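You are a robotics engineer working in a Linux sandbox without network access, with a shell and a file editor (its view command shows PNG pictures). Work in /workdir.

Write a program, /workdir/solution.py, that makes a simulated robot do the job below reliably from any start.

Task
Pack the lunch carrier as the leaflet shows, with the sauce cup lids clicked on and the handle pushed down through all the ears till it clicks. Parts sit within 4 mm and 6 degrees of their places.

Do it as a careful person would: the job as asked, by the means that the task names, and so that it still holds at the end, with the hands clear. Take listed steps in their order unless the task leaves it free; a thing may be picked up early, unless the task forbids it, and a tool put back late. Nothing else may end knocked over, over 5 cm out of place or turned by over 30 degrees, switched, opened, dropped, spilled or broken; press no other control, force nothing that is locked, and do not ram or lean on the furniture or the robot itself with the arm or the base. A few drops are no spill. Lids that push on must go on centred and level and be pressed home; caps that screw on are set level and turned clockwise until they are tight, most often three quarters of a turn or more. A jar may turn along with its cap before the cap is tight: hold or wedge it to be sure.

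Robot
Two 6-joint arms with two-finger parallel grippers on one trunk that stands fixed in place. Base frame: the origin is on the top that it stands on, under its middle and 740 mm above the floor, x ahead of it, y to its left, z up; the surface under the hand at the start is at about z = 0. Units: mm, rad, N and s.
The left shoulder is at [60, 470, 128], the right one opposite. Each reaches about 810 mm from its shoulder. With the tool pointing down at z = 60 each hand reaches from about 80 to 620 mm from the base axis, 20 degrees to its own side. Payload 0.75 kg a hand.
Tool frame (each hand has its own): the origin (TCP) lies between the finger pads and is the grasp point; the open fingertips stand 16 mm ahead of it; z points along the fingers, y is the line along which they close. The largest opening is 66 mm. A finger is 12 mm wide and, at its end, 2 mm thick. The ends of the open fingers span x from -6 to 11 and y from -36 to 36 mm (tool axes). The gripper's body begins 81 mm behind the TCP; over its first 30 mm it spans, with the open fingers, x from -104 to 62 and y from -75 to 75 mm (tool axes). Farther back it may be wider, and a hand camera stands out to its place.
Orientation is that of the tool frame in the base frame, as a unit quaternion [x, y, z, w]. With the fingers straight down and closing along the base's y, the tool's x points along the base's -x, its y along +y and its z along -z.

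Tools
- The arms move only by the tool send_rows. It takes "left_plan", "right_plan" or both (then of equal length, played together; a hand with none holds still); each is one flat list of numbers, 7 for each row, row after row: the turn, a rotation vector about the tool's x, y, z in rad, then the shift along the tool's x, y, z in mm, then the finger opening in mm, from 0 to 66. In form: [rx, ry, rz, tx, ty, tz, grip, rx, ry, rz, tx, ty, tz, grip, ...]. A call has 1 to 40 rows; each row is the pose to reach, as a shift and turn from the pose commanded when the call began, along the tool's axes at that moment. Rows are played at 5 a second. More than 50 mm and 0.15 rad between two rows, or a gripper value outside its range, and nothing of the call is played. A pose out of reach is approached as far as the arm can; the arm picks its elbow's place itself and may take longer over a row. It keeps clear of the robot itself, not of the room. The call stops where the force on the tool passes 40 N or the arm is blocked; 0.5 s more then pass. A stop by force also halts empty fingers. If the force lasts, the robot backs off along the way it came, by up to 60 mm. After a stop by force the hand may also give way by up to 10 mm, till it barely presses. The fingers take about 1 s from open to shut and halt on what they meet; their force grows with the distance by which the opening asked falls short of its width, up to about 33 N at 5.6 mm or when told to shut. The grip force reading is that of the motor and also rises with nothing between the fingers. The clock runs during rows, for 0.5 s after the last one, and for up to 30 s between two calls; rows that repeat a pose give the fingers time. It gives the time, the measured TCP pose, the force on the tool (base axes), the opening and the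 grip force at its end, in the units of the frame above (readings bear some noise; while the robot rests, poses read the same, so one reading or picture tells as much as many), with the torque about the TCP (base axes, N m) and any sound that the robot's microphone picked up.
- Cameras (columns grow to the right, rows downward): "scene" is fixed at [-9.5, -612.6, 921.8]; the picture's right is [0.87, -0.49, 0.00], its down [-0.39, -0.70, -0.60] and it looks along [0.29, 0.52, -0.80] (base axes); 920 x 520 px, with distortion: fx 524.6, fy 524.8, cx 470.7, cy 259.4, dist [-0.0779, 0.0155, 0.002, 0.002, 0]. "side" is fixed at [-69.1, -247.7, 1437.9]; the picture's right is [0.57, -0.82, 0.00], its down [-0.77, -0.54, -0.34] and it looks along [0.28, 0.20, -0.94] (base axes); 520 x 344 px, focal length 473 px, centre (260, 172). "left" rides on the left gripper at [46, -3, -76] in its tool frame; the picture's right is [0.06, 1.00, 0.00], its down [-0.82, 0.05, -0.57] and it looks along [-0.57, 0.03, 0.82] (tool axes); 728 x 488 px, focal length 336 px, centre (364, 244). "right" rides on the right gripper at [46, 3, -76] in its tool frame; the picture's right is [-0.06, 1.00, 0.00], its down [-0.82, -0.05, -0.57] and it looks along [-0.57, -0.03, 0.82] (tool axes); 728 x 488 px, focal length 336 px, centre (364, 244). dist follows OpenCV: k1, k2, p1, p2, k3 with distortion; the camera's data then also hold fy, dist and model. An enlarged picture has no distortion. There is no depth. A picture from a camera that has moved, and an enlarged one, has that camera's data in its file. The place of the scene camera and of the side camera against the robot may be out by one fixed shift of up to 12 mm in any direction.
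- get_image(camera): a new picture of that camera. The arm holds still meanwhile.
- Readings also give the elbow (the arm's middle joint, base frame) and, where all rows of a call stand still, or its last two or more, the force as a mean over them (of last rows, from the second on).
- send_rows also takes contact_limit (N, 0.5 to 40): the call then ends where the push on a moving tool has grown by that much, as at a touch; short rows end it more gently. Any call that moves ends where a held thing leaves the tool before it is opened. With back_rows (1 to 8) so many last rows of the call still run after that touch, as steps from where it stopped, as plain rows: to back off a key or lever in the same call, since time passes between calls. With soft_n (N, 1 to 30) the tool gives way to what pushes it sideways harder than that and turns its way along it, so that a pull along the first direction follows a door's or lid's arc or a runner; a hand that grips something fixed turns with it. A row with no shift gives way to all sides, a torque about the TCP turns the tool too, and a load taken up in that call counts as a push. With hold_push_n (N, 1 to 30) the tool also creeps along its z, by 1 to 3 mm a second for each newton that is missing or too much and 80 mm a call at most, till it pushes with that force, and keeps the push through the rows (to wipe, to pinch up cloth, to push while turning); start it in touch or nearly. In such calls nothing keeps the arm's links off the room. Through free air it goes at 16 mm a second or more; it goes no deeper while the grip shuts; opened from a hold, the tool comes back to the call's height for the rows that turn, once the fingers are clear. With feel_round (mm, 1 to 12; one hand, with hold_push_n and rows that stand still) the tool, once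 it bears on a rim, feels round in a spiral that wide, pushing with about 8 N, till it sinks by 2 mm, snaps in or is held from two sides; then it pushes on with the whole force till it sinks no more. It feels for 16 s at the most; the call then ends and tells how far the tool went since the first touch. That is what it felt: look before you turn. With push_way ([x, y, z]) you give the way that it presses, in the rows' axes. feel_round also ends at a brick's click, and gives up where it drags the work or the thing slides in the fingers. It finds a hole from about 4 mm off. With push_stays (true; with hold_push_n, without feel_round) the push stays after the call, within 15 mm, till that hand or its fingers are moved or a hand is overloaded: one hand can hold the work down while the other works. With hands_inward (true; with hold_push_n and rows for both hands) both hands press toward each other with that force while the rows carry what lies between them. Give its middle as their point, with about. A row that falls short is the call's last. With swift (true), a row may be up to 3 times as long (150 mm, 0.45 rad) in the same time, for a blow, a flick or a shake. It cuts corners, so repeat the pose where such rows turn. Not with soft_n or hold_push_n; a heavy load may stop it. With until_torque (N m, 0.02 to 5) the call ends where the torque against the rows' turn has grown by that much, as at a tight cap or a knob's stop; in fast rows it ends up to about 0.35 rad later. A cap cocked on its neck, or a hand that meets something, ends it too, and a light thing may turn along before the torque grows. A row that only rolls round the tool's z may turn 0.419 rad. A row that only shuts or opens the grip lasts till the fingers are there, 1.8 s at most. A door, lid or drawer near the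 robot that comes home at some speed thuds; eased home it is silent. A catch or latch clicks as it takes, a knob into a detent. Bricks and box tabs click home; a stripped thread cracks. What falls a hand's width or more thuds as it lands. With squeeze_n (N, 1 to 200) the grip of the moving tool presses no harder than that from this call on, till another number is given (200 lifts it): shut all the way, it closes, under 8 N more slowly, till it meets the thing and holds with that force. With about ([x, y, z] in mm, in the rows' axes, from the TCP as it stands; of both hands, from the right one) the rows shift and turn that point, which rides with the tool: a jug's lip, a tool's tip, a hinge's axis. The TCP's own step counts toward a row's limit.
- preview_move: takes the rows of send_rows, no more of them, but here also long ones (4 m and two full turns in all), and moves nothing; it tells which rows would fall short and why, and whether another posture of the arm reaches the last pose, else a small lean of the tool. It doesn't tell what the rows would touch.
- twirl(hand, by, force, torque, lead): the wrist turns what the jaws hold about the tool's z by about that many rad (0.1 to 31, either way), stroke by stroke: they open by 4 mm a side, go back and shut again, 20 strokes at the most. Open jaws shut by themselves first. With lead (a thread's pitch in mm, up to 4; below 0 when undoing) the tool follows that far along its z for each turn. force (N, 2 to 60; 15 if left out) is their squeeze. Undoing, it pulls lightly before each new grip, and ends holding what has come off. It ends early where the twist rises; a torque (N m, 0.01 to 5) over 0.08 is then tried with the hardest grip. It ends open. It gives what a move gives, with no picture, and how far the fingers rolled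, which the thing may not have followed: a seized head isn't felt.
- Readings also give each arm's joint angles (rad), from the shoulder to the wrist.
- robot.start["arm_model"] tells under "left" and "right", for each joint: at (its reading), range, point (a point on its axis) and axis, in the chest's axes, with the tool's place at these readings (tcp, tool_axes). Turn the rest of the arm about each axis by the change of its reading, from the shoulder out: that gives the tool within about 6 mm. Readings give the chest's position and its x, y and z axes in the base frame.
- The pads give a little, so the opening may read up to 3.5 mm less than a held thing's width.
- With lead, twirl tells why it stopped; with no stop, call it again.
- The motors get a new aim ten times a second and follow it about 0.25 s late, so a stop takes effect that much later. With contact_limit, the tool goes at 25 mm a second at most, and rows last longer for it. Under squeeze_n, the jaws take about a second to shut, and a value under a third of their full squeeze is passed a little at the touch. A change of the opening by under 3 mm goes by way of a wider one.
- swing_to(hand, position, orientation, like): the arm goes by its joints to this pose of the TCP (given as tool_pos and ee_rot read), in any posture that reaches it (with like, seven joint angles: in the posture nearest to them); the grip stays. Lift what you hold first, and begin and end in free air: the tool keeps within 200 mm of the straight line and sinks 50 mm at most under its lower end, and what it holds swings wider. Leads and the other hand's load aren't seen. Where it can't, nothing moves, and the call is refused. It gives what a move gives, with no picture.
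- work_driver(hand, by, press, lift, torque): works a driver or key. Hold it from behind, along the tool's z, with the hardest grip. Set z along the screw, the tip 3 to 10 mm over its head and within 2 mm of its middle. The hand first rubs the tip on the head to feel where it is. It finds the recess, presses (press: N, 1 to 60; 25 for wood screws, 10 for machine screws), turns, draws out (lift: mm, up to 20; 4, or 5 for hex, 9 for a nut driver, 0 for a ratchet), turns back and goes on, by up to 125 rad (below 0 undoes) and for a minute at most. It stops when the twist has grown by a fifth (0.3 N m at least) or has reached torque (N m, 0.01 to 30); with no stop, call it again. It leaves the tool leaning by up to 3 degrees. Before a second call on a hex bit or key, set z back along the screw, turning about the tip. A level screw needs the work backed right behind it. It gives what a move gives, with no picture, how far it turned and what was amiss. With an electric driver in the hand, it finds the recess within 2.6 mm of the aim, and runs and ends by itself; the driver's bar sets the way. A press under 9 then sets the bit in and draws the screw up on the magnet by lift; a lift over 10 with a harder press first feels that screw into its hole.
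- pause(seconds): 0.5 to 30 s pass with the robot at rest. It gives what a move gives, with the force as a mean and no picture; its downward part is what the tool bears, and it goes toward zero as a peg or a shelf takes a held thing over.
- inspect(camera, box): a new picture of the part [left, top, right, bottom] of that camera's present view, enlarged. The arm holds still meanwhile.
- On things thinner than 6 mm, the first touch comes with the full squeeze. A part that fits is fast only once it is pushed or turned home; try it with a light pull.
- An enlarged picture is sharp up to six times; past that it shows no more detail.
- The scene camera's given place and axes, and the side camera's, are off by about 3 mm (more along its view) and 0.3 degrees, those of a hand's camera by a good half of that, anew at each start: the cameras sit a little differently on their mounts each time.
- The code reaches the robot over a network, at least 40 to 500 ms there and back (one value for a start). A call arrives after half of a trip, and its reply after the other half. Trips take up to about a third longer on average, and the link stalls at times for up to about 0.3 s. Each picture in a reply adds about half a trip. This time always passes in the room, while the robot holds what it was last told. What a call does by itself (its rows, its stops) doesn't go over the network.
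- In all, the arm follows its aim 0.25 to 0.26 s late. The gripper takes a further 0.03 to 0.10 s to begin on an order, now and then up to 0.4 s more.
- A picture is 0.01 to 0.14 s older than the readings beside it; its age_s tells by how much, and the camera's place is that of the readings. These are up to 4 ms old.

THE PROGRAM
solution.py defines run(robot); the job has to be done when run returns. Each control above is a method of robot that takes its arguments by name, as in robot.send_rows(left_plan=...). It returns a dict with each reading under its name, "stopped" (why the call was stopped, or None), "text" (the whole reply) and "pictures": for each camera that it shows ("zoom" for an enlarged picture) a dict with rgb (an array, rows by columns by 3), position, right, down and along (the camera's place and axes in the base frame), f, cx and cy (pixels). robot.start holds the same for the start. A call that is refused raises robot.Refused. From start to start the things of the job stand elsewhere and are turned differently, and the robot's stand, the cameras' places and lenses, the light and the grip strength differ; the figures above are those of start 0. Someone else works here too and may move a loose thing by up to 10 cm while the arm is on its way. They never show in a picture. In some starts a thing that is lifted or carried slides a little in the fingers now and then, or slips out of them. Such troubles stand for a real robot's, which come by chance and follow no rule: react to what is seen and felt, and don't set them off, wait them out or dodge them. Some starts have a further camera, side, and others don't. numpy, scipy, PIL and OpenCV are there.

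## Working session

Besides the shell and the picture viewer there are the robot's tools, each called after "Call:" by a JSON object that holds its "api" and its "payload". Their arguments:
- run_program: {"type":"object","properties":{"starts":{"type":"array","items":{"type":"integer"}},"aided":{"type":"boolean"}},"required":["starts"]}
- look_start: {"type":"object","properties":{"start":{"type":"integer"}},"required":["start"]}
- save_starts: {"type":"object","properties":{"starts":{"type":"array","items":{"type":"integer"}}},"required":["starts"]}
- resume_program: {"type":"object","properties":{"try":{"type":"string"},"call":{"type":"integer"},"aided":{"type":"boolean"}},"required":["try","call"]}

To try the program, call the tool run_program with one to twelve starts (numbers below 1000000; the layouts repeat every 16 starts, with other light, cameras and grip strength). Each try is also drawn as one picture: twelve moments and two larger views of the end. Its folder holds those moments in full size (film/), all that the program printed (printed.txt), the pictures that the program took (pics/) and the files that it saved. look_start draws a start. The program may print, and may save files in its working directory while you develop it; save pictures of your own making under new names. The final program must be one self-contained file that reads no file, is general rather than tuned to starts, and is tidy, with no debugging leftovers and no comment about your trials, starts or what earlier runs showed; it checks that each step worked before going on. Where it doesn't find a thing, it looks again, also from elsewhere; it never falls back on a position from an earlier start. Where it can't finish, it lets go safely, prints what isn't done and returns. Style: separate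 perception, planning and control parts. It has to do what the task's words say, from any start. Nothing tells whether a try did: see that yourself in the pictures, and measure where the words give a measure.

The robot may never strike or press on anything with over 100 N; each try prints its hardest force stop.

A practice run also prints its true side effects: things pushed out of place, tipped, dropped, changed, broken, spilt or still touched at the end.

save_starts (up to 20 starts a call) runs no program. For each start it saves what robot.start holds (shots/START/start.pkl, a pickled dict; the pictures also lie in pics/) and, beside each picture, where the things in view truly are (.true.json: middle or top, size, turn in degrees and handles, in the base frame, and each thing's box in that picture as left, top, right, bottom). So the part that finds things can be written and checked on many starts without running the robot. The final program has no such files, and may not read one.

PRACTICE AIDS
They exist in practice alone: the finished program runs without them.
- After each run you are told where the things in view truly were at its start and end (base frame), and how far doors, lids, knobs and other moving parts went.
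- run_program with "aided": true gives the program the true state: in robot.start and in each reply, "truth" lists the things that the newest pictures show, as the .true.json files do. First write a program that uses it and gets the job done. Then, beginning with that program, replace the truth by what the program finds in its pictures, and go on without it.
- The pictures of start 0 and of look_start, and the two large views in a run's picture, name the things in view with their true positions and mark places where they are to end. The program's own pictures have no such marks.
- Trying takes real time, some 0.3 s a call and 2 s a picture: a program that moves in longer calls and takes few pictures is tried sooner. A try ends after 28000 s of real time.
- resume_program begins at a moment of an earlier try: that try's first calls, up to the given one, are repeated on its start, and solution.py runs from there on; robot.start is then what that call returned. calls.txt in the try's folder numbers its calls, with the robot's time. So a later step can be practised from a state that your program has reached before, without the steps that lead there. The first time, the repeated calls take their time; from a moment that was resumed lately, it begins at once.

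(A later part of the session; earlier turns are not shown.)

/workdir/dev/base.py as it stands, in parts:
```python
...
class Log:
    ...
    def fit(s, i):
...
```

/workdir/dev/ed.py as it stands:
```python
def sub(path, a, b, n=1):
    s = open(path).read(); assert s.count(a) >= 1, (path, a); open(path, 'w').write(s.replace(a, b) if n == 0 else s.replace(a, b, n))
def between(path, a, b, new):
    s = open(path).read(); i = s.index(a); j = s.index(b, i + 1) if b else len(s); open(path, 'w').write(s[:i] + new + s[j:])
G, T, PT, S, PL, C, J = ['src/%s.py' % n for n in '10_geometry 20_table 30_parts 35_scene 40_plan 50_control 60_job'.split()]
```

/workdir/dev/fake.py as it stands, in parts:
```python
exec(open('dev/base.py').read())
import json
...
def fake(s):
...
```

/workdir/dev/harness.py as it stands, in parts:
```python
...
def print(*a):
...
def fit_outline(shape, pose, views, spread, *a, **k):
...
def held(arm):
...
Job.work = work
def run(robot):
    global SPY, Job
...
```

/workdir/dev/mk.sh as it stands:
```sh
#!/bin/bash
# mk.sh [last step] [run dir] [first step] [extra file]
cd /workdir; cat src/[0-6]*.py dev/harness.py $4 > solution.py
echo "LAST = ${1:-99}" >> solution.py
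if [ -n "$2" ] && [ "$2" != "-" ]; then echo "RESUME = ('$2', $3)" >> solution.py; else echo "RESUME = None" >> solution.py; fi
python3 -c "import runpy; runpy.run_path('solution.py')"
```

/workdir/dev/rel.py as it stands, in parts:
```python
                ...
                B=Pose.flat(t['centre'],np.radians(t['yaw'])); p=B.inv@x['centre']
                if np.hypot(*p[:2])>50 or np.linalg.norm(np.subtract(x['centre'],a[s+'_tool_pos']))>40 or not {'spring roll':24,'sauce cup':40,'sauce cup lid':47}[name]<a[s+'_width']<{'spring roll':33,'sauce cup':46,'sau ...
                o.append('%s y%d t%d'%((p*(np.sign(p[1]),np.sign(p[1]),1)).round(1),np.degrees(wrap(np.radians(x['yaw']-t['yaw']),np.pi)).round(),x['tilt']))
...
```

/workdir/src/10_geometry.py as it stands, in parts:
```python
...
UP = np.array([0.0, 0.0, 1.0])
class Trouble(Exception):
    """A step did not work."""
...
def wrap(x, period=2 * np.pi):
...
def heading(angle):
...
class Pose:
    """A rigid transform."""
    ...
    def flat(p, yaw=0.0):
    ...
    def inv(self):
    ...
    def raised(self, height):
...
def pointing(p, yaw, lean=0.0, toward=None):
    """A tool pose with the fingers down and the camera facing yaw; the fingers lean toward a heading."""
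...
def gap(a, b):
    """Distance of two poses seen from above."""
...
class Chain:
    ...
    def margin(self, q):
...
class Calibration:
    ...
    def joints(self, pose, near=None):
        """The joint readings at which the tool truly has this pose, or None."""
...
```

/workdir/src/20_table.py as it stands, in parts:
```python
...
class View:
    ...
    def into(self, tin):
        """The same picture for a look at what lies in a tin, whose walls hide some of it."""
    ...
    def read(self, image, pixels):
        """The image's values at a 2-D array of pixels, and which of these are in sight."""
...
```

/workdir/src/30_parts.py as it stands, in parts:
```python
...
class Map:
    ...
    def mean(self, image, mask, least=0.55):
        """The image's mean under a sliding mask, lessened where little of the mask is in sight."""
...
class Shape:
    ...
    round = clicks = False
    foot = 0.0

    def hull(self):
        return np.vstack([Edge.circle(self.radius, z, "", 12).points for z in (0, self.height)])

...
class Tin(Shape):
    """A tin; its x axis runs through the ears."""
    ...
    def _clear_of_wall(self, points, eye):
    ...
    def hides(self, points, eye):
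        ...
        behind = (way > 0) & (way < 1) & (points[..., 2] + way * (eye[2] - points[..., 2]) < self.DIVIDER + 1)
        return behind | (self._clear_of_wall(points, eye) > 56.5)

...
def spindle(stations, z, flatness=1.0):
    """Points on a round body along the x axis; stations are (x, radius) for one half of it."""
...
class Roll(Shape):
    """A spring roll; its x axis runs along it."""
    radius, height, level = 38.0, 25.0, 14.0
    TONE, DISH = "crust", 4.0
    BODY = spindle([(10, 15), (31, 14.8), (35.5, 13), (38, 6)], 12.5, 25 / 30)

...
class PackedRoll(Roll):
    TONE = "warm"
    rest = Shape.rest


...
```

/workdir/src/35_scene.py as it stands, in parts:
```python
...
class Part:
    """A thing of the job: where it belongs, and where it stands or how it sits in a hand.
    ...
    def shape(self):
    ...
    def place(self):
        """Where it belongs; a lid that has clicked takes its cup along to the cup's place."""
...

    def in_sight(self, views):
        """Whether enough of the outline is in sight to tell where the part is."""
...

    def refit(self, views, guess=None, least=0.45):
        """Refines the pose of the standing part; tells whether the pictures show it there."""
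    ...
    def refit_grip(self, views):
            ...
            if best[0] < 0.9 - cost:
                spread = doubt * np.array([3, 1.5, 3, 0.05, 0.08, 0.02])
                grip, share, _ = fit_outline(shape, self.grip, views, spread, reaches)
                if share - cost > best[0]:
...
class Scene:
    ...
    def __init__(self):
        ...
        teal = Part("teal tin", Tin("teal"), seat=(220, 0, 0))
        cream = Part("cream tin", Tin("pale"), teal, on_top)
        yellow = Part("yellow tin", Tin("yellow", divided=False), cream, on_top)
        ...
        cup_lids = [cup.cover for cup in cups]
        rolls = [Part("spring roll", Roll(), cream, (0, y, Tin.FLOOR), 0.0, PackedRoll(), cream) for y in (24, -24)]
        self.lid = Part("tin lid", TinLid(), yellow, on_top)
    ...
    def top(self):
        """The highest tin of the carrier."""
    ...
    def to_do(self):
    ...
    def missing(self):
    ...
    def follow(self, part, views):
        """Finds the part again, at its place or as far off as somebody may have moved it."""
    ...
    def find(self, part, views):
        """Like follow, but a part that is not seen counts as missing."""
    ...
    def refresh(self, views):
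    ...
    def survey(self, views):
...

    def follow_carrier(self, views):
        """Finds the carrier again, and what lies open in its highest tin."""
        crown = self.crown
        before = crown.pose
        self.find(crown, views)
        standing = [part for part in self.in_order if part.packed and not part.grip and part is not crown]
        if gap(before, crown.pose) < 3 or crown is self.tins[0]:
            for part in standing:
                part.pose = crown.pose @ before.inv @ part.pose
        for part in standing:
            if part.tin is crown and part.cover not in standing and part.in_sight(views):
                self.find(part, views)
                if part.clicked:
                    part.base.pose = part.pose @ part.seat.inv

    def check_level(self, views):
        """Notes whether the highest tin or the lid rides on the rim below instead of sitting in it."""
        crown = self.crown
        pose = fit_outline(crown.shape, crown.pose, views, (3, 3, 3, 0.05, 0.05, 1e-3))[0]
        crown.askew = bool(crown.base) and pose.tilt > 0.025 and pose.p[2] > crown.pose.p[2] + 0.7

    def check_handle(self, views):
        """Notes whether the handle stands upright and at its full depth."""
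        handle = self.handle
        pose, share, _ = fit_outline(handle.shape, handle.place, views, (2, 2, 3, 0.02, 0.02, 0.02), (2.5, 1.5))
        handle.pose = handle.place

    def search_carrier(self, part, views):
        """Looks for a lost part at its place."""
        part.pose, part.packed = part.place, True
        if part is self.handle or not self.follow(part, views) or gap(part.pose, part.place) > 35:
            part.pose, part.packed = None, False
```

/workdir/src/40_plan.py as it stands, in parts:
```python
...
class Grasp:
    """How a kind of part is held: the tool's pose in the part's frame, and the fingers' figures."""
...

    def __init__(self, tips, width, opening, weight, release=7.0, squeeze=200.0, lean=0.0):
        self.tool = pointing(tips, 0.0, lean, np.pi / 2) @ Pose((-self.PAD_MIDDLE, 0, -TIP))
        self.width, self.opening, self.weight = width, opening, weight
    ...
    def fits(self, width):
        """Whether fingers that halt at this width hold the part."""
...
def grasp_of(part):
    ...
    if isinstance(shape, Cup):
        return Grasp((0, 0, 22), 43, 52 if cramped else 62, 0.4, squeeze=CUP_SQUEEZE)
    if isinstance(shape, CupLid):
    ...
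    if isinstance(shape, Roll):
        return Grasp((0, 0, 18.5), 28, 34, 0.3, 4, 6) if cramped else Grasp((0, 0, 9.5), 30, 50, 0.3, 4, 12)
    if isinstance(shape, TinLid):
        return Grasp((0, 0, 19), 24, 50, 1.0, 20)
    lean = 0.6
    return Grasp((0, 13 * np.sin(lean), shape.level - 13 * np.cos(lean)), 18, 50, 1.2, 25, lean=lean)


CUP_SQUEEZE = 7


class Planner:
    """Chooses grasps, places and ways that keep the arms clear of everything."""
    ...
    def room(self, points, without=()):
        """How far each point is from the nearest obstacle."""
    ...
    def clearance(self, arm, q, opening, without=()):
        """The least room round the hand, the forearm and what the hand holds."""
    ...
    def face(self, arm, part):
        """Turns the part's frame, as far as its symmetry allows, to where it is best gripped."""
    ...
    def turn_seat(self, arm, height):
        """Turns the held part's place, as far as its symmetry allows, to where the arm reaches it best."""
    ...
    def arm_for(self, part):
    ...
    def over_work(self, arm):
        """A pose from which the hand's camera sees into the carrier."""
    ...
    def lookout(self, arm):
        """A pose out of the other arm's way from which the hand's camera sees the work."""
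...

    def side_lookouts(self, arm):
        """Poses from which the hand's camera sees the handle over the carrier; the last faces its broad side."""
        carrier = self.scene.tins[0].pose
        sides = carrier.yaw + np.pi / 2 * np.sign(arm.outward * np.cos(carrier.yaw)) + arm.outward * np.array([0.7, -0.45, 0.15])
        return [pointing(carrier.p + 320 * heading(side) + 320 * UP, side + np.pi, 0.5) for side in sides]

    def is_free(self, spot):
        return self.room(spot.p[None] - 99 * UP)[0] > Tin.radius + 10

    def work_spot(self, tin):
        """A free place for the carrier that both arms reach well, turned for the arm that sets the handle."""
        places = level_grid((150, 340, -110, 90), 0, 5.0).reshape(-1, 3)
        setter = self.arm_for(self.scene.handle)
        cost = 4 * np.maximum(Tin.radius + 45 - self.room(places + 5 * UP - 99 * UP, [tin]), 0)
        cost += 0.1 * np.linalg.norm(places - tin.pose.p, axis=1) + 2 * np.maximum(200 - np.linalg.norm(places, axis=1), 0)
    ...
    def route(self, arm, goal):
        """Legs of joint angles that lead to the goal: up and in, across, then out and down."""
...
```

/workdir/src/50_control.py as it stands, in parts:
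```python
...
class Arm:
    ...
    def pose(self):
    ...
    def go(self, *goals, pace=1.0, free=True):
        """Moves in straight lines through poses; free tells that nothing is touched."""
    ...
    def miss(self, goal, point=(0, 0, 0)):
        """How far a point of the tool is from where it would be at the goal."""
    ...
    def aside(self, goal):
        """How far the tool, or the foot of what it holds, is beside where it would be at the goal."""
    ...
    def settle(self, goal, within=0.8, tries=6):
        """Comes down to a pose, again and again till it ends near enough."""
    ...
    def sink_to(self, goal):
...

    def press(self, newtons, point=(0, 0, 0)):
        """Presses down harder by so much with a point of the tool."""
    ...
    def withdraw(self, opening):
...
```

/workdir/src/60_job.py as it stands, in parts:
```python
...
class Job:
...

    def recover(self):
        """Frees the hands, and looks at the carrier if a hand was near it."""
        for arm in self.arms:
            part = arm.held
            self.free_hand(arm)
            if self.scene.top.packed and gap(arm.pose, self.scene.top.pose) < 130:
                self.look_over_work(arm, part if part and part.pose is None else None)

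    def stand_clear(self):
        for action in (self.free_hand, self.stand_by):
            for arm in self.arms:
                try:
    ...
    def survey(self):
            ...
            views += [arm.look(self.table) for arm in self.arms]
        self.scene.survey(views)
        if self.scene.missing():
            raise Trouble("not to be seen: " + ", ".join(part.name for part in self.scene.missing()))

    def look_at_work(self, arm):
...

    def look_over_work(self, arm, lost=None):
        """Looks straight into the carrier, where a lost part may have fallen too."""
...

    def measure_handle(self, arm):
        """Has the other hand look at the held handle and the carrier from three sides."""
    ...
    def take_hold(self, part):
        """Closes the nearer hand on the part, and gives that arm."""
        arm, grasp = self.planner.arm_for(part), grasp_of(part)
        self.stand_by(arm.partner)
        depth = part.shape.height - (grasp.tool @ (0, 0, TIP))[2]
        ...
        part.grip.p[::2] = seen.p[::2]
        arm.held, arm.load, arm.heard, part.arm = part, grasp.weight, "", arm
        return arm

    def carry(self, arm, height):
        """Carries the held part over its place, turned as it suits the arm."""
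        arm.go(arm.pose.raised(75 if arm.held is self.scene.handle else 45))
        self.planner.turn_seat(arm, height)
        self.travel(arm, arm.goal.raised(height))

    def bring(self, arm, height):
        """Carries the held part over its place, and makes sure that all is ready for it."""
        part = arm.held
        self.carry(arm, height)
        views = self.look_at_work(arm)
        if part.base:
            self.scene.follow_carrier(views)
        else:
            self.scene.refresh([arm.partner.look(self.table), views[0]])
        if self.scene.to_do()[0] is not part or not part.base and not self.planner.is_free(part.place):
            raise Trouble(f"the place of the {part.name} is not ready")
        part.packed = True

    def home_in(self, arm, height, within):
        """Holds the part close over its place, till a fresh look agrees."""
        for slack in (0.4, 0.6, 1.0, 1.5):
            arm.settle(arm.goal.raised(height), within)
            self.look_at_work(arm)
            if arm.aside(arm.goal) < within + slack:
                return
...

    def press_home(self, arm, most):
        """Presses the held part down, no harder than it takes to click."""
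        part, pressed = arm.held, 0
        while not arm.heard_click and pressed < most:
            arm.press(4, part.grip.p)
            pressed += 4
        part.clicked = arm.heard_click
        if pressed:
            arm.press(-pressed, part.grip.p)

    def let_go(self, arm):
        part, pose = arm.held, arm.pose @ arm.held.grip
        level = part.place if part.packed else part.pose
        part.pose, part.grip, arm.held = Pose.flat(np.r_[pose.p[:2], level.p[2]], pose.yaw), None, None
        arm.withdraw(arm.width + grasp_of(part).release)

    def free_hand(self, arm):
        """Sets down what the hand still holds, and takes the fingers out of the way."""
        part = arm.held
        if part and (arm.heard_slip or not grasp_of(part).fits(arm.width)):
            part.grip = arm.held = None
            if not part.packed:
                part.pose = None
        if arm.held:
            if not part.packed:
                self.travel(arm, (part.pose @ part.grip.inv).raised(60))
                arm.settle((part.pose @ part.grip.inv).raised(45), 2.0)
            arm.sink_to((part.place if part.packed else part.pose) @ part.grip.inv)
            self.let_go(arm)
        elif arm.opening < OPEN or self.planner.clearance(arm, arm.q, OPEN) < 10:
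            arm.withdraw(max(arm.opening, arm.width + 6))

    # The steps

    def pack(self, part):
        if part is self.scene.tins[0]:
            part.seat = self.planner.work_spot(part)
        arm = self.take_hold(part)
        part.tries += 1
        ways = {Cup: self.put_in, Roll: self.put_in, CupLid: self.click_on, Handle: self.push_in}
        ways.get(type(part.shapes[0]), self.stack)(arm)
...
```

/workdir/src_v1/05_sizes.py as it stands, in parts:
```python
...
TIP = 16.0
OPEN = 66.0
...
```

```bash
cd /workdir && cat > dev/pr.py <<'E'
exec(open('dev/base.py').read())
cases=[]
for d in sorted(glob.glob('runs/015*')):
    L=Log(d[5:].replace('_start','_'))
    for i,f in enumerate(L.fits):
        if f['shape'][0]=='PackedRoll' and f['spread'][2]==1e-3 and len(f['views'])==2 and f['share']>.5:
            j=max(j for j in range(i) if L.fits[j]['shape'][0]=='Tin')
            sh,p0,p1,vs,_=L.fit(i); tin=Part('t',Tin('pale')); tin.pose=Pose(*L.fits[j]['out'])
            tr=L.views[vs[0].id]['truth']; t=[t for t in tr if t['name']=='cream tin'][0]
            B=Pose.flat(t['centre'],tin.pose.yaw+wrap(np.radians(t['yaw'])-tin.pose.yaw,np.pi)); est=tin.pose.inv@p1
            rs=[r for r in tr if r['name']=='spring roll']
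            if not rs: continue
            r=min(rs,key=lambda r:np.hypot(*(B.inv@r['centre']-est.p)[:2]))
            true=np.r_[(B.inv@r['centre'])[:2],np.degrees(wrap(np.radians(r['yaw']-t['yaw']),np.pi))]
            if np.hypot(*(true[:2]-est.p[:2]))<6 and r['tilt']<5: cases.append((d[-2:],i,tin,p0,[v.into(tin) for v in vs],true))
def test(name,body,verbose=False):
    PackedRoll.BODY=body; E=[]
    for d,i,tin,p0,vs,true in cases:
        p,share,_=fit_outline(PackedRoll(),p0,vs,(4,4,1e-3,1e-4,1e-4,.06)); e=tin.pose.inv@p; cam=tin.pose.inv@vs[0].pose.p
        E.append(np.r_[(e.p[:2]-true[:2])*np.sign([cam[0],true[1]]),np.degrees(wrap(e.yaw,np.pi))-true[2],share])
        if verbose: print(d,i,E[-1],cam)
    print(name,len(E),np.mean(E,0),np.std(E,0))
test('now',Roll.BODY,True)
for L_ in (35.5,36.5): 
  for h in (25,27): test('cut %s %s'%(L_,h),spindle([(10, 15), (31, 14.8), (L_, 12.5)], 12.5, h / 30))
E
python3 dev/pr.py
```

```text
10 108 [-0.34 -0.08 -1.84  0.79] [ 64.83  -3.18 263.54]
10 112 [-0.11 -0.14 -0.84  0.7 ] [ 57.4   19.12 239.25]
10 114 [-0.74 -0.52 -1.13  0.8 ] [ 64.09  -5.49 272.62]
10 118 [-0.72 -0.53 -0.41  0.74] [ 57.47  19.63 244.01]
10 120 [-0.89  0.65 -1.43  0.78] [ 63.91  -3.02 264.75]
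10 129 [-0.69  0.29  0.42  0.94] [ 46.45 -27.23 171.03]
10 133 [-0.84  0.58 -1.31  0.81] [ 66.26  -2.62 265.3 ]
10 134 [-0.57 -0.89 -0.47  0.67] [ 66.26  -2.62 265.3 ]
10 142 [ 0.48 -0.13 -0.25  0.34] [-43.5   56.03 228.98]
13 109 [-0.56 -0.16 -0.76  0.76] [ 65.89  -2.74 267.08]
13 113 [-0.04 -0.14 -0.85  0.75] [ 57.35  12.96 239.33]
13 115 [-2.18  0.75 -0.72  0.8 ] [ 64.07  -5.94 272.24]
13 119 [-2.11  0.44  0.7   0.73] [ 58.15  15.08 242.34]
13 124 [-1.1   0.37 -1.06  0.82] [ 65.77  -1.19 266.16]
13 133 [-1.5   0.45  0.3   0.83] [ 41.82 -24.29 172.77]
13 137 [-1.07  0.45 -1.26  0.79] [ 67.81  -2.88 265.81]
13 138 [-1.06 -0.41 -0.96  0.7 ] [ 67.81  -2.88 265.81]
13 146 [ 0.01 -0.2  -0.22  0.35] [-42.08  56.99 231.99]
t4 112 [-0.18  0.17 -0.43  0.59] [ 61.32  -4.55 263.96]
t4 121 [ 0.68 -0.83  0.27  0.77] [ 41.72 -28.96 168.26]
t4 124 [ 0.01  0.14 -0.36  0.63] [ 62.26  -3.26 261.47]
t4 134 [-0.42 -0.92  0.32  0.31] [-43.7   58.31 226.56]
t5 136 [-1.34  0.2  -0.87  0.76] [ 67.88  -2.05 263.  ]
t5 144 [-1.25 -0.8   1.81  0.79] [ 48.36 -26.87 169.36]
t5 148 [-1.1   0.17 -0.94  0.72] [ 67.15  -3.3  266.47]
t5 149 [-0.61 -0.22  0.61  0.6 ] [ 67.15  -3.3  266.47]
t5 157 [ 0.47 -0.86 -0.19  0.34] [-48.47  57.01 232.3 ]
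t7 112 [-1.31  0.51  0.31  0.76] [-66.25   6.1  268.48]
t7 120 [-0.83 -0.12  1.29  0.83] [-47.32 -19.31 169.23]
t7 124 [-1.52  0.63  0.2   0.75] [-65.79   2.77 266.76]
t7 125 [-1.53 -0.23 -0.18  0.67] [-65.79   2.77 266.76]
t7 129 [-1.02 -0.09 -0.04  0.77] [-56.56 -20.89 242.33]
t7 131 [-1.2   1.5  -0.24  0.77] [-67.23   0.29 275.1 ]
t7 132 [-1.21 -0.64 -0.    0.74] [-67.23   0.29 275.1 ]
t7 136 [-0.57 -0.42  0.44  0.64] [-55.73 -21.44 243.4 ]
t7 140 [-1.52  0.59 -0.04  0.76] [-66.39   2.45 269.05]
t7 141 [-1.92  0.38  0.87  0.67] [-66.39   2.45 269.05]
t7 149 [-0.27 -0.29  0.8   0.34] [-46.56  56.11 228.4 ]
now 38 [-0.81 -0.01 -0.22  0.69] [0.68 0.54 0.78 0.15]
cut 35.5 25 38 [ 0.32 -0.02 -0.34  0.69] [0.71 0.53 0.82 0.16]
cut 35.5 27 38 [ 0.34 -0.23 -0.48  0.64] [0.76 0.89 0.91 0.15]
cut 36.5 25 38 [-0.37 -0.02 -0.27  0.66] [0.75 0.54 0.81 0.15]
cut 36.5 27 38 [-0.51 -0.19 -0.44  0.61] [0.8  0.9  0.88 0.14]
```

```bash
cd /workdir && python3 - <<'E'
import sys; sys.path.insert(0,'dev')
from ed import *
# parts
sub(PT,'''    foot = 0.0

    def hull''','''    foot = 0.0
    play_in_hand = (3, 1.0, 3, 0.04, 0.08, 0.02)

    def hull''')
sub(PT,'''    TONE, DISH = "crust", 4.0
''','''    play_in_hand = (3, 0.2, 2, 1e-4, 0.05, 0.003)
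    TONE, DISH = "crust", 4.0
''')
sub(PT,'''    TONE = "warm"
''','''    TONE = "warm"
    BODY = spindle([(10, 15), (31, 14.8), (36, 12.5)], 12.5, 25 / 30)
''')
sub(PT,"return behind | (self._clear_of_wall(points, eye) > 56.5)","return behind | (points[..., 2] < self.level) & (self._clear_of_wall(points, eye) > 56.5)")
# scene
sub(S,'''                spread = doubt * np.array([3, 1.5, 3, 0.05, 0.08, 0.02])
                grip, share, _ = fit_outline(shape, self.grip, views, spread, reaches)''','''                grip, share, _ = fit_outline(shape, self.grip, views, np.multiply(doubt, shape.play_in_hand), reaches)''')
between(S,"    def in_sight(self","    def refit(self","")
between(S,"    def follow_carrier(",None,'''    def follow_carrier(self, views):
        """Finds the carrier again; all that sits in it has moved along."""
        crown = self.crown
        before = crown.pose
        self.find(crown, views)
        for part in self.in_order:
            if part.packed and not part.grip and part is not crown and (part.tin is crown or not crown.askew):
                part.pose = crown.pose @ before.inv @ part.pose

    def check_carrier(self, views):
        """Goes over the carrier and all that lies open in it, where a missing part may lie too."""
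        for part in self.missing():
            if self.crown in (part.base, part.tin):
                part.pose, part.packed = part.place, True
                if not self.follow(part, views) or gap(part.pose, part.place) > 35:
                    part.pose, part.packed = None, False
        crown = self.crown
        pose = fit_outline(crown.shape, crown.pose, views, (3, 3, 3, 0.05, 0.05, 0.05), (8, 5, 2.5, 1.5))[0]
        crown.askew = bool(crown.base) and pose.tilt > 0.03 and pose.p[2] > crown.pose.p[2] + 0.7
        self.follow_carrier(views)
        for part in self.in_order:
            if part.packed and part.tin is crown and not (part.cover and part.cover.packed) and not crown.askew:
                self.find(part, views)
                if part.clicked:
                    part.base.pose = part.pose @ part.seat.inv

    def check_handle(self, views):
        """Notes whether the handle stands at its full depth."""
        handle = self.handle
        pose, share, _ = fit_outline(handle.shape, handle.place, views, (2, 2, 3, 0.02, 0.02, 0.02))
        handle.pose, handle.askew = handle.place, share < 0.3 or pose.p[2] > handle.place.p[2] + 4

''')
# plan
sub(PL,'''release=7.0, squeeze=200.0, lean=0.0):
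        self.tool = pointing(tips, 0.0, lean, np.pi / 2)''','''release=7.0, squeeze=200.0, lean=0.0):
        self.tool = pointing(tips, 0.0, lean, np.pi / 2)''')
sub(PL,"squeeze=CUP_SQUEEZE","squeeze=7")
sub(PL,'''CUP_SQUEEZE = 7


''','')
sub(PL,"Grasp((0, 0, 18.5), 28, 34, 0.3, 4, 6) if cramped else Grasp((0, 0, 9.5), 30, 50, 0.3, 4, 12)","Grasp((0, 0, 16.5), 30, 34, 0.3, 4, 7) if cramped else Grasp((0, 0, 12.5), 30, 50, 0.3, 4, 12)")
sub(PL,"    lean = 0.6\n","    lean = 0.6 * part.arm.outward\n")
between(PL,"    def side_lookouts(","    def is_free(",'''    def side_lookouts(self, arm):
        """Poses from which the hand's camera sees the handle over the carrier; the last faces its broad side."""
        carrier, poses = self.scene.tins[0].pose, {}
        for turn in np.arange(-0.45, 1.0, 0.1):
            side = carrier.yaw + np.pi / 2 * np.sign(arm.outward * np.cos(carrier.yaw)) + arm.outward * turn
            pose = pointing(carrier.p + 320 * heading(side) + 320 * UP, side + np.pi, 0.5)
            q = arm.model.joints(pose.raised(15))
            if q is not None and self.clearance(arm, q, OPEN) > self.ENOUGH and turn < min(poses, default=1) + 1.2:
                poses[turn] = pose
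        if not poses:
            raise Trouble(f"the {arm.side} hand finds no view of the handle")
        return [poses[turn] for turn in (max(poses), min(poses), min(poses, key=lambda turn: abs(turn - 0.17)))]

''')
# job
between(J,"    def recover(","    def stand_clear(",'''    def recover(self):
        """Frees the hands, and looks at the carrier if a hand was near it; the handle is kept for another try."""
        for arm in self.arms:
            self.check_hold(arm)
            if arm.held and self.scene.to_do() == [arm.held] and not self.scene.missing():
                continue
            self.free_hand(arm)
            if self.scene.top.packed and gap(arm.pose, self.scene.top.pose) < 130:
                self.look_over_work(arm)

''')
sub(J,'''        self.scene.survey(views)
''','''        self.scene.survey(views)
        if self.scene.missing() and self.scene.top.packed:
            self.look_over_work(self.arms[self.troubles % 2])
''')
between(J,"    def look_over_work(","    def measure_handle(",'''    def look_over_work(self, arm):
        """Checks the carrier with an empty hand."""
        self.stand_by(arm.partner)
        if self.scene.handle.packed:
            self.scene.check_handle(self.look_at_work(arm)[1:])
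        else:
            self.travel(arm, self.planner.over_work(arm))
            self.scene.check_carrier(self.look_at_work(arm))

''')
sub(J,'''        """Closes the nearer hand on the part, and gives that arm."""
        arm, grasp = self.planner.arm_for(part), grasp_of(part)
''','''        """Closes the nearer hand on the part."""
        arm = part.arm = self.planner.arm_for(part)
        grasp = grasp_of(part)
''')
sub(J,'''        arm.held, arm.load, arm.heard, part.arm = part, grasp.weight, "", arm
        return arm
''','''        arm.held, arm.load, arm.heard = part, grasp.weight, ""
''')
between(J,"    def carry(","    def home_in(",'''    def carry(self, arm, height):
        """Carries the held part over its place, turned as it suits the arm."""
        if arm.aside(arm.goal) < 25:
            arm.go(arm.pose.raised(height - arm.miss(arm.goal)[2]), arm.goal.raised(height))
        else:
            arm.go(arm.pose.raised(75 if arm.held is self.scene.handle else 55))
            self.planner.turn_seat(arm, height)
            self.travel(arm, arm.goal.raised(height))

    def bring(self, arm, height):
        """Carries the held part over its place, and makes sure that all is ready for it."""
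        part = arm.held
        self.carry(arm, height)
        views = self.look_at_work(arm)
        if part.base:
            self.scene.follow_carrier(views)
            if part.base.cover is part and not part.clicked:
                self.scene.find(part.base, views)
        else:
            self.scene.refresh([arm.partner.look(self.table), views[0]])
        if self.scene.to_do()[0] is not part or not part.base and not self.planner.is_free(part.place):
            raise Trouble(f"the place of the {part.name} is not ready")
        part.packed = True

''')
between(J,"    def press_home(","def run(",'''    def press_home(self, arm, most):
        """Presses the held part down, no harder than it takes to click; tells whether it did."""
        part, pressed = arm.held, 0
        while not arm.heard_click and pressed < most:
            arm.press(4, part.grip.p)
            pressed += 4
        if pressed:
            arm.press(-pressed, part.grip.p)
        part.clicked |= arm.heard_click
        return part.clicked

    def let_go(self, arm):
        part, pose = arm.held, arm.pose @ arm.held.grip
        level = part.place if part.packed else part.pose
        part.pose, part.grip, arm.held = Pose.flat(np.r_[pose.p[:2], level.p[2]], pose.yaw), None, None
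        arm.withdraw(arm.width + grasp_of(part).release)

    def check_hold(self, arm):
        """Notes what has become of the held part after a step was broken off."""
        part = arm.held
        if part:
            part.clicked |= part.shape.clicks and arm.heard_click
            if arm.heard_slip or not grasp_of(part).fits(arm.width):
                part.grip = arm.held = None
                part.pose = part.place if part.packed else None

    def free_hand(self, arm):
        """Sets down what the hand still holds, and takes the fingers out of the way."""
        part = arm.held
        if part:
            if not part.packed:
                self.travel(arm, (part.pose @ part.grip.inv).raised(65))
                arm.settle((part.pose @ part.grip.inv).raised(48), 1.5)
            arm.sink_to((part.place if part.packed else part.pose) @ part.grip.inv)
            self.let_go(arm)
        elif arm.opening < OPEN or self.planner.clearance(arm, arm.q, OPEN) < 10:
            arm.withdraw(max(arm.opening, arm.width + 6))

    # The steps

    def pack(self, part):
        if part is self.scene.tins[0]:
            part.seat = self.planner.work_spot(part)
        if not part.grip:
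            self.take_hold(part)
        part.tries += 1
        ways = {Cup: self.put_in, Roll: self.put_in, CupLid: self.click_on, Handle: self.push_in}
        ways.get(type(part.shapes[0]), self.stack)(part.arm)
        self.let_go(part.arm)
        self.look_over_work(part.arm)

    def stack(self, arm):
        part = arm.held
        self.bring(arm, 35 if part is self.scene.lid else 60)
        self.home_in(arm, 10, 1.0 if part.base else 4.0)
        arm.sink_to(arm.goal.raised(-3))

    def put_in(self, arm):
        """Sets a part into a tin, or lets it go just above the floor where the fingers have no room."""
        part = arm.held
        self.bring(arm, 65)
        arm.settle(arm.goal.raised(48), 2.0)
        tips = (part.tin.pose.inv @ arm.goal @ (0, 0, TIP))[2]
        height = 0.0 if part.shape.round else Tin.DIVIDER - 5 - tips
        self.home_in(arm, height + 9, 1.0)
        arm.sink_to(arm.goal.raised(height))

    def click_on(self, arm):
        """Presses a lid on its cup; then shifts both to the cup's place if they have strayed."""
        lid = arm.held
        if lid.clicked:
            return self.put_in(arm)
        for force in (12, 16, 20, 24):
            self.bring(arm, 55)
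            arm.settle(arm.goal.raised(26), 2.0)
            self.home_in(arm, 12, 0.8)
            arm.sink_to(arm.goal.raised(-1))
            if self.press_home(arm, force):
                break
        else:
            raise Trouble(f"the {lid.name} does not click")
        for _ in range(3):
            if arm.aside(arm.goal) > 1.6:
                arm.settle(arm.goal.raised(7), 0.9)
                arm.sink_to(arm.goal.raised(0.5))

    def push_in(self, arm):
        """Leads the handle's legs down through the ears, tin by tin, till they click."""
        handle = arm.held
        first, *others = [tin.pose.p[2] + Tin.EAR - handle.place.p[2] for tin in reversed(self.scene.tins)]
        if not handle.clicked:
            self.carry(arm, first + 28)
            self.measure_handle(arm)
            self.home_in(arm, first + 17, 0.9)
            if not self.passes(arm, first):
                arm.go(arm.pose.raised(25))
                raise Trouble(f"the {handle.name} does not go into the ears")
            handle.packed = True
            for height in others:
                self.thread(arm, height)
            arm.go(arm.goal, free=False)
        if not self.press_home(arm, 28):
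            raise Trouble(f"the {handle.name} does not click")

    def passes(self, arm, height):
        """Lowers the handle's tips; tells whether they pass the ears at this height above its place."""
        arm.sink_to(arm.goal.raised(height - 10))
        return arm.miss(arm.goal)[2] < height - 6

    def thread(self, arm, height):
        """Gets the handle's tips through a lower pair of ears, trying to both sides."""
        for attempt, shift in enumerate((0, 1, -1, 2, -2)):
            goal = arm.held.place @ Pose((shift, 0, height)) @ arm.held.grip.inv
            arm.go(*([goal.raised(24)] if attempt else []), goal.raised(13), free=False)
            if self.passes(arm, height):
                return
        raise Trouble("the handle does not go through the ears")


''')
E
dev/mk.sh && cat > dev/h2.py <<'E'
exec(open('dev/fake.py').read())
for s in range(16):
    job=fake(s); sc=job.scene; pl=job.planner; l,r=job.arms
    spot=pl.work_spot(sc.tins[0]); sc.tins[0].seat=spot
    for p in sc.in_order[:-1]: p.pose=p.place; p.packed=True
    sc.handle.arm=r; pl.face(r,sc.handle); q=r.model.joints(sc.handle.pose@grasp_of(sc.handle).tool)
    ps=pl.side_lookouts(l); l.q=l.model.joints(pl.lookout(l))
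    for p in ps: l.q=pl.route(l,p)[-1][-1]
    print(s,spot.p[:2],q,[int(np.degrees(wrap(p.yaw-np.pi-spot.yaw-np.pi/2))) for p in ps],[round(l.chain.margin(l.model.joints(p)),2) for p in ps])
E
python3 dev/h2.py
```

```text
0 [265. -20.] [ 0.76  0.08  1.69 -0.43  0.91 -0.76] [-125, 171, -171] [np.float64(0.72), np.float64(0.15), np.float64(0.44)]
1 [230.  10.] [ 0.84  0.45  1.15 -0.29  1.   -1.04] [-131, 165, -171] [np.float64(0.59), np.float64(0.21), np.float64(0.45)]
2 [200.   0.] [ 0.89  0.12  1.64 -0.41  0.91 -0.8 ] [-137, 159, -171] [np.float64(0.58), np.float64(0.22), np.float64(0.48)]
3 [255. -10.] [ 0.81  0.12  1.64 -0.45  0.94 -0.72] [-125, 171, -171] [np.float64(0.66), np.float64(0.21), np.float64(0.45)]
4 [160. -30.] [ 0.98  0.4   1.23 -0.6   1.41 -0.12] [-142, 154, -171] [np.float64(0.6), np.float64(0.28), np.float64(0.58)]
5 [235.   5.] [ 0.75  0.2   1.53 -0.39  0.92 -0.85] [-131, 165, -171] [np.float64(0.62), np.float64(0.19), np.float64(0.45)]
6 [250.   0.] [ 0.92  0.04  1.74 -0.55  1.05 -0.43] [-125, 171, -171] [np.float64(0.62), np.float64(0.23), np.float64(0.44)]
7 [200. -25.] [ 0.89  0.15  1.6  -0.52  1.03 -0.53] [-137, 159, -171] [np.float64(0.65), np.float64(0.22), np.float64(0.53)]
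8 [265. -15.] [ 0.85  0.42  1.21 -0.57  1.3  -0.31] [-125, 171, -171] [np.float64(0.71), np.float64(0.15), np.float64(0.44)]
9 [240. -20.] [ 0.89  0.17  1.57 -0.58  1.17 -0.29] [-131, 165, -171] [np.float64(0.7), np.float64(0.14), np.float64(0.48)]
10 [185. -25.] [ 0.83  0.06  1.72 -0.41  0.88 -0.82] [-142, 154, -171] [np.float64(0.66), np.float64(0.17), np.float64(0.55)]
11 [200.   0.] [ 0.83  0.22  1.5  -0.53  1.09 -0.48] [-137, 159, -171] [np.float64(0.57), np.float64(0.22), np.float64(0.48)]
12 [195. -40.] [ 0.82  0.01  1.78 -0.34  0.83 -0.96] [-137, 159, -171] [np.float64(0.67), np.float64(0.23), np.float64(0.57)]
13 [190. -15.] [ 0.86  0.17  1.58 -0.47  0.97 -0.67] [-142, 154, -171] [np.float64(0.65), np.float64(0.15), np.float64(0.52)]
14 [200.  -5.] [ 0.93  0.41  1.22 -0.55  1.25 -0.4 ] [-137, 159, -171] [np.float64(0.59), np.float64(0.22), np.float64(0.49)]
15 [200.   0.] [ 0.99  0.34  1.32 -0.46  1.06 -0.67] [-137, 159, -171] [np.float64(0.58), np.float64(0.22), np.float64(0.48)]
```

```bash
cd /workdir && python3 - <<'E'
import sys; sys.path.insert(0,'dev')
from ed import *
sub(C,'''    def press(self''','''    def lower(self, goal):
        """Sinks toward the height of a pose in short steps, till something is in the way."""
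        height = self.miss(goal)[2]
        for left in np.linspace(height, 0, 2 + int(abs(height) / 10))[1:]:
            self.sink_to(goal.raised(left))
            if self.miss(goal)[2] > left + 4:
                return

    def press(self''')
sub(J,"arm.sink_to((part.place if part.packed else part.pose) @ part.grip.inv)","arm.lower((part.place if part.packed else part.pose) @ part.grip.inv)")
sub(J,"for action in (self.free_hand, self.stand_by):","for action in (self.check_hold, self.free_hand, self.stand_by):")
E
dev/mk.sh
```

```text
(no output)
```

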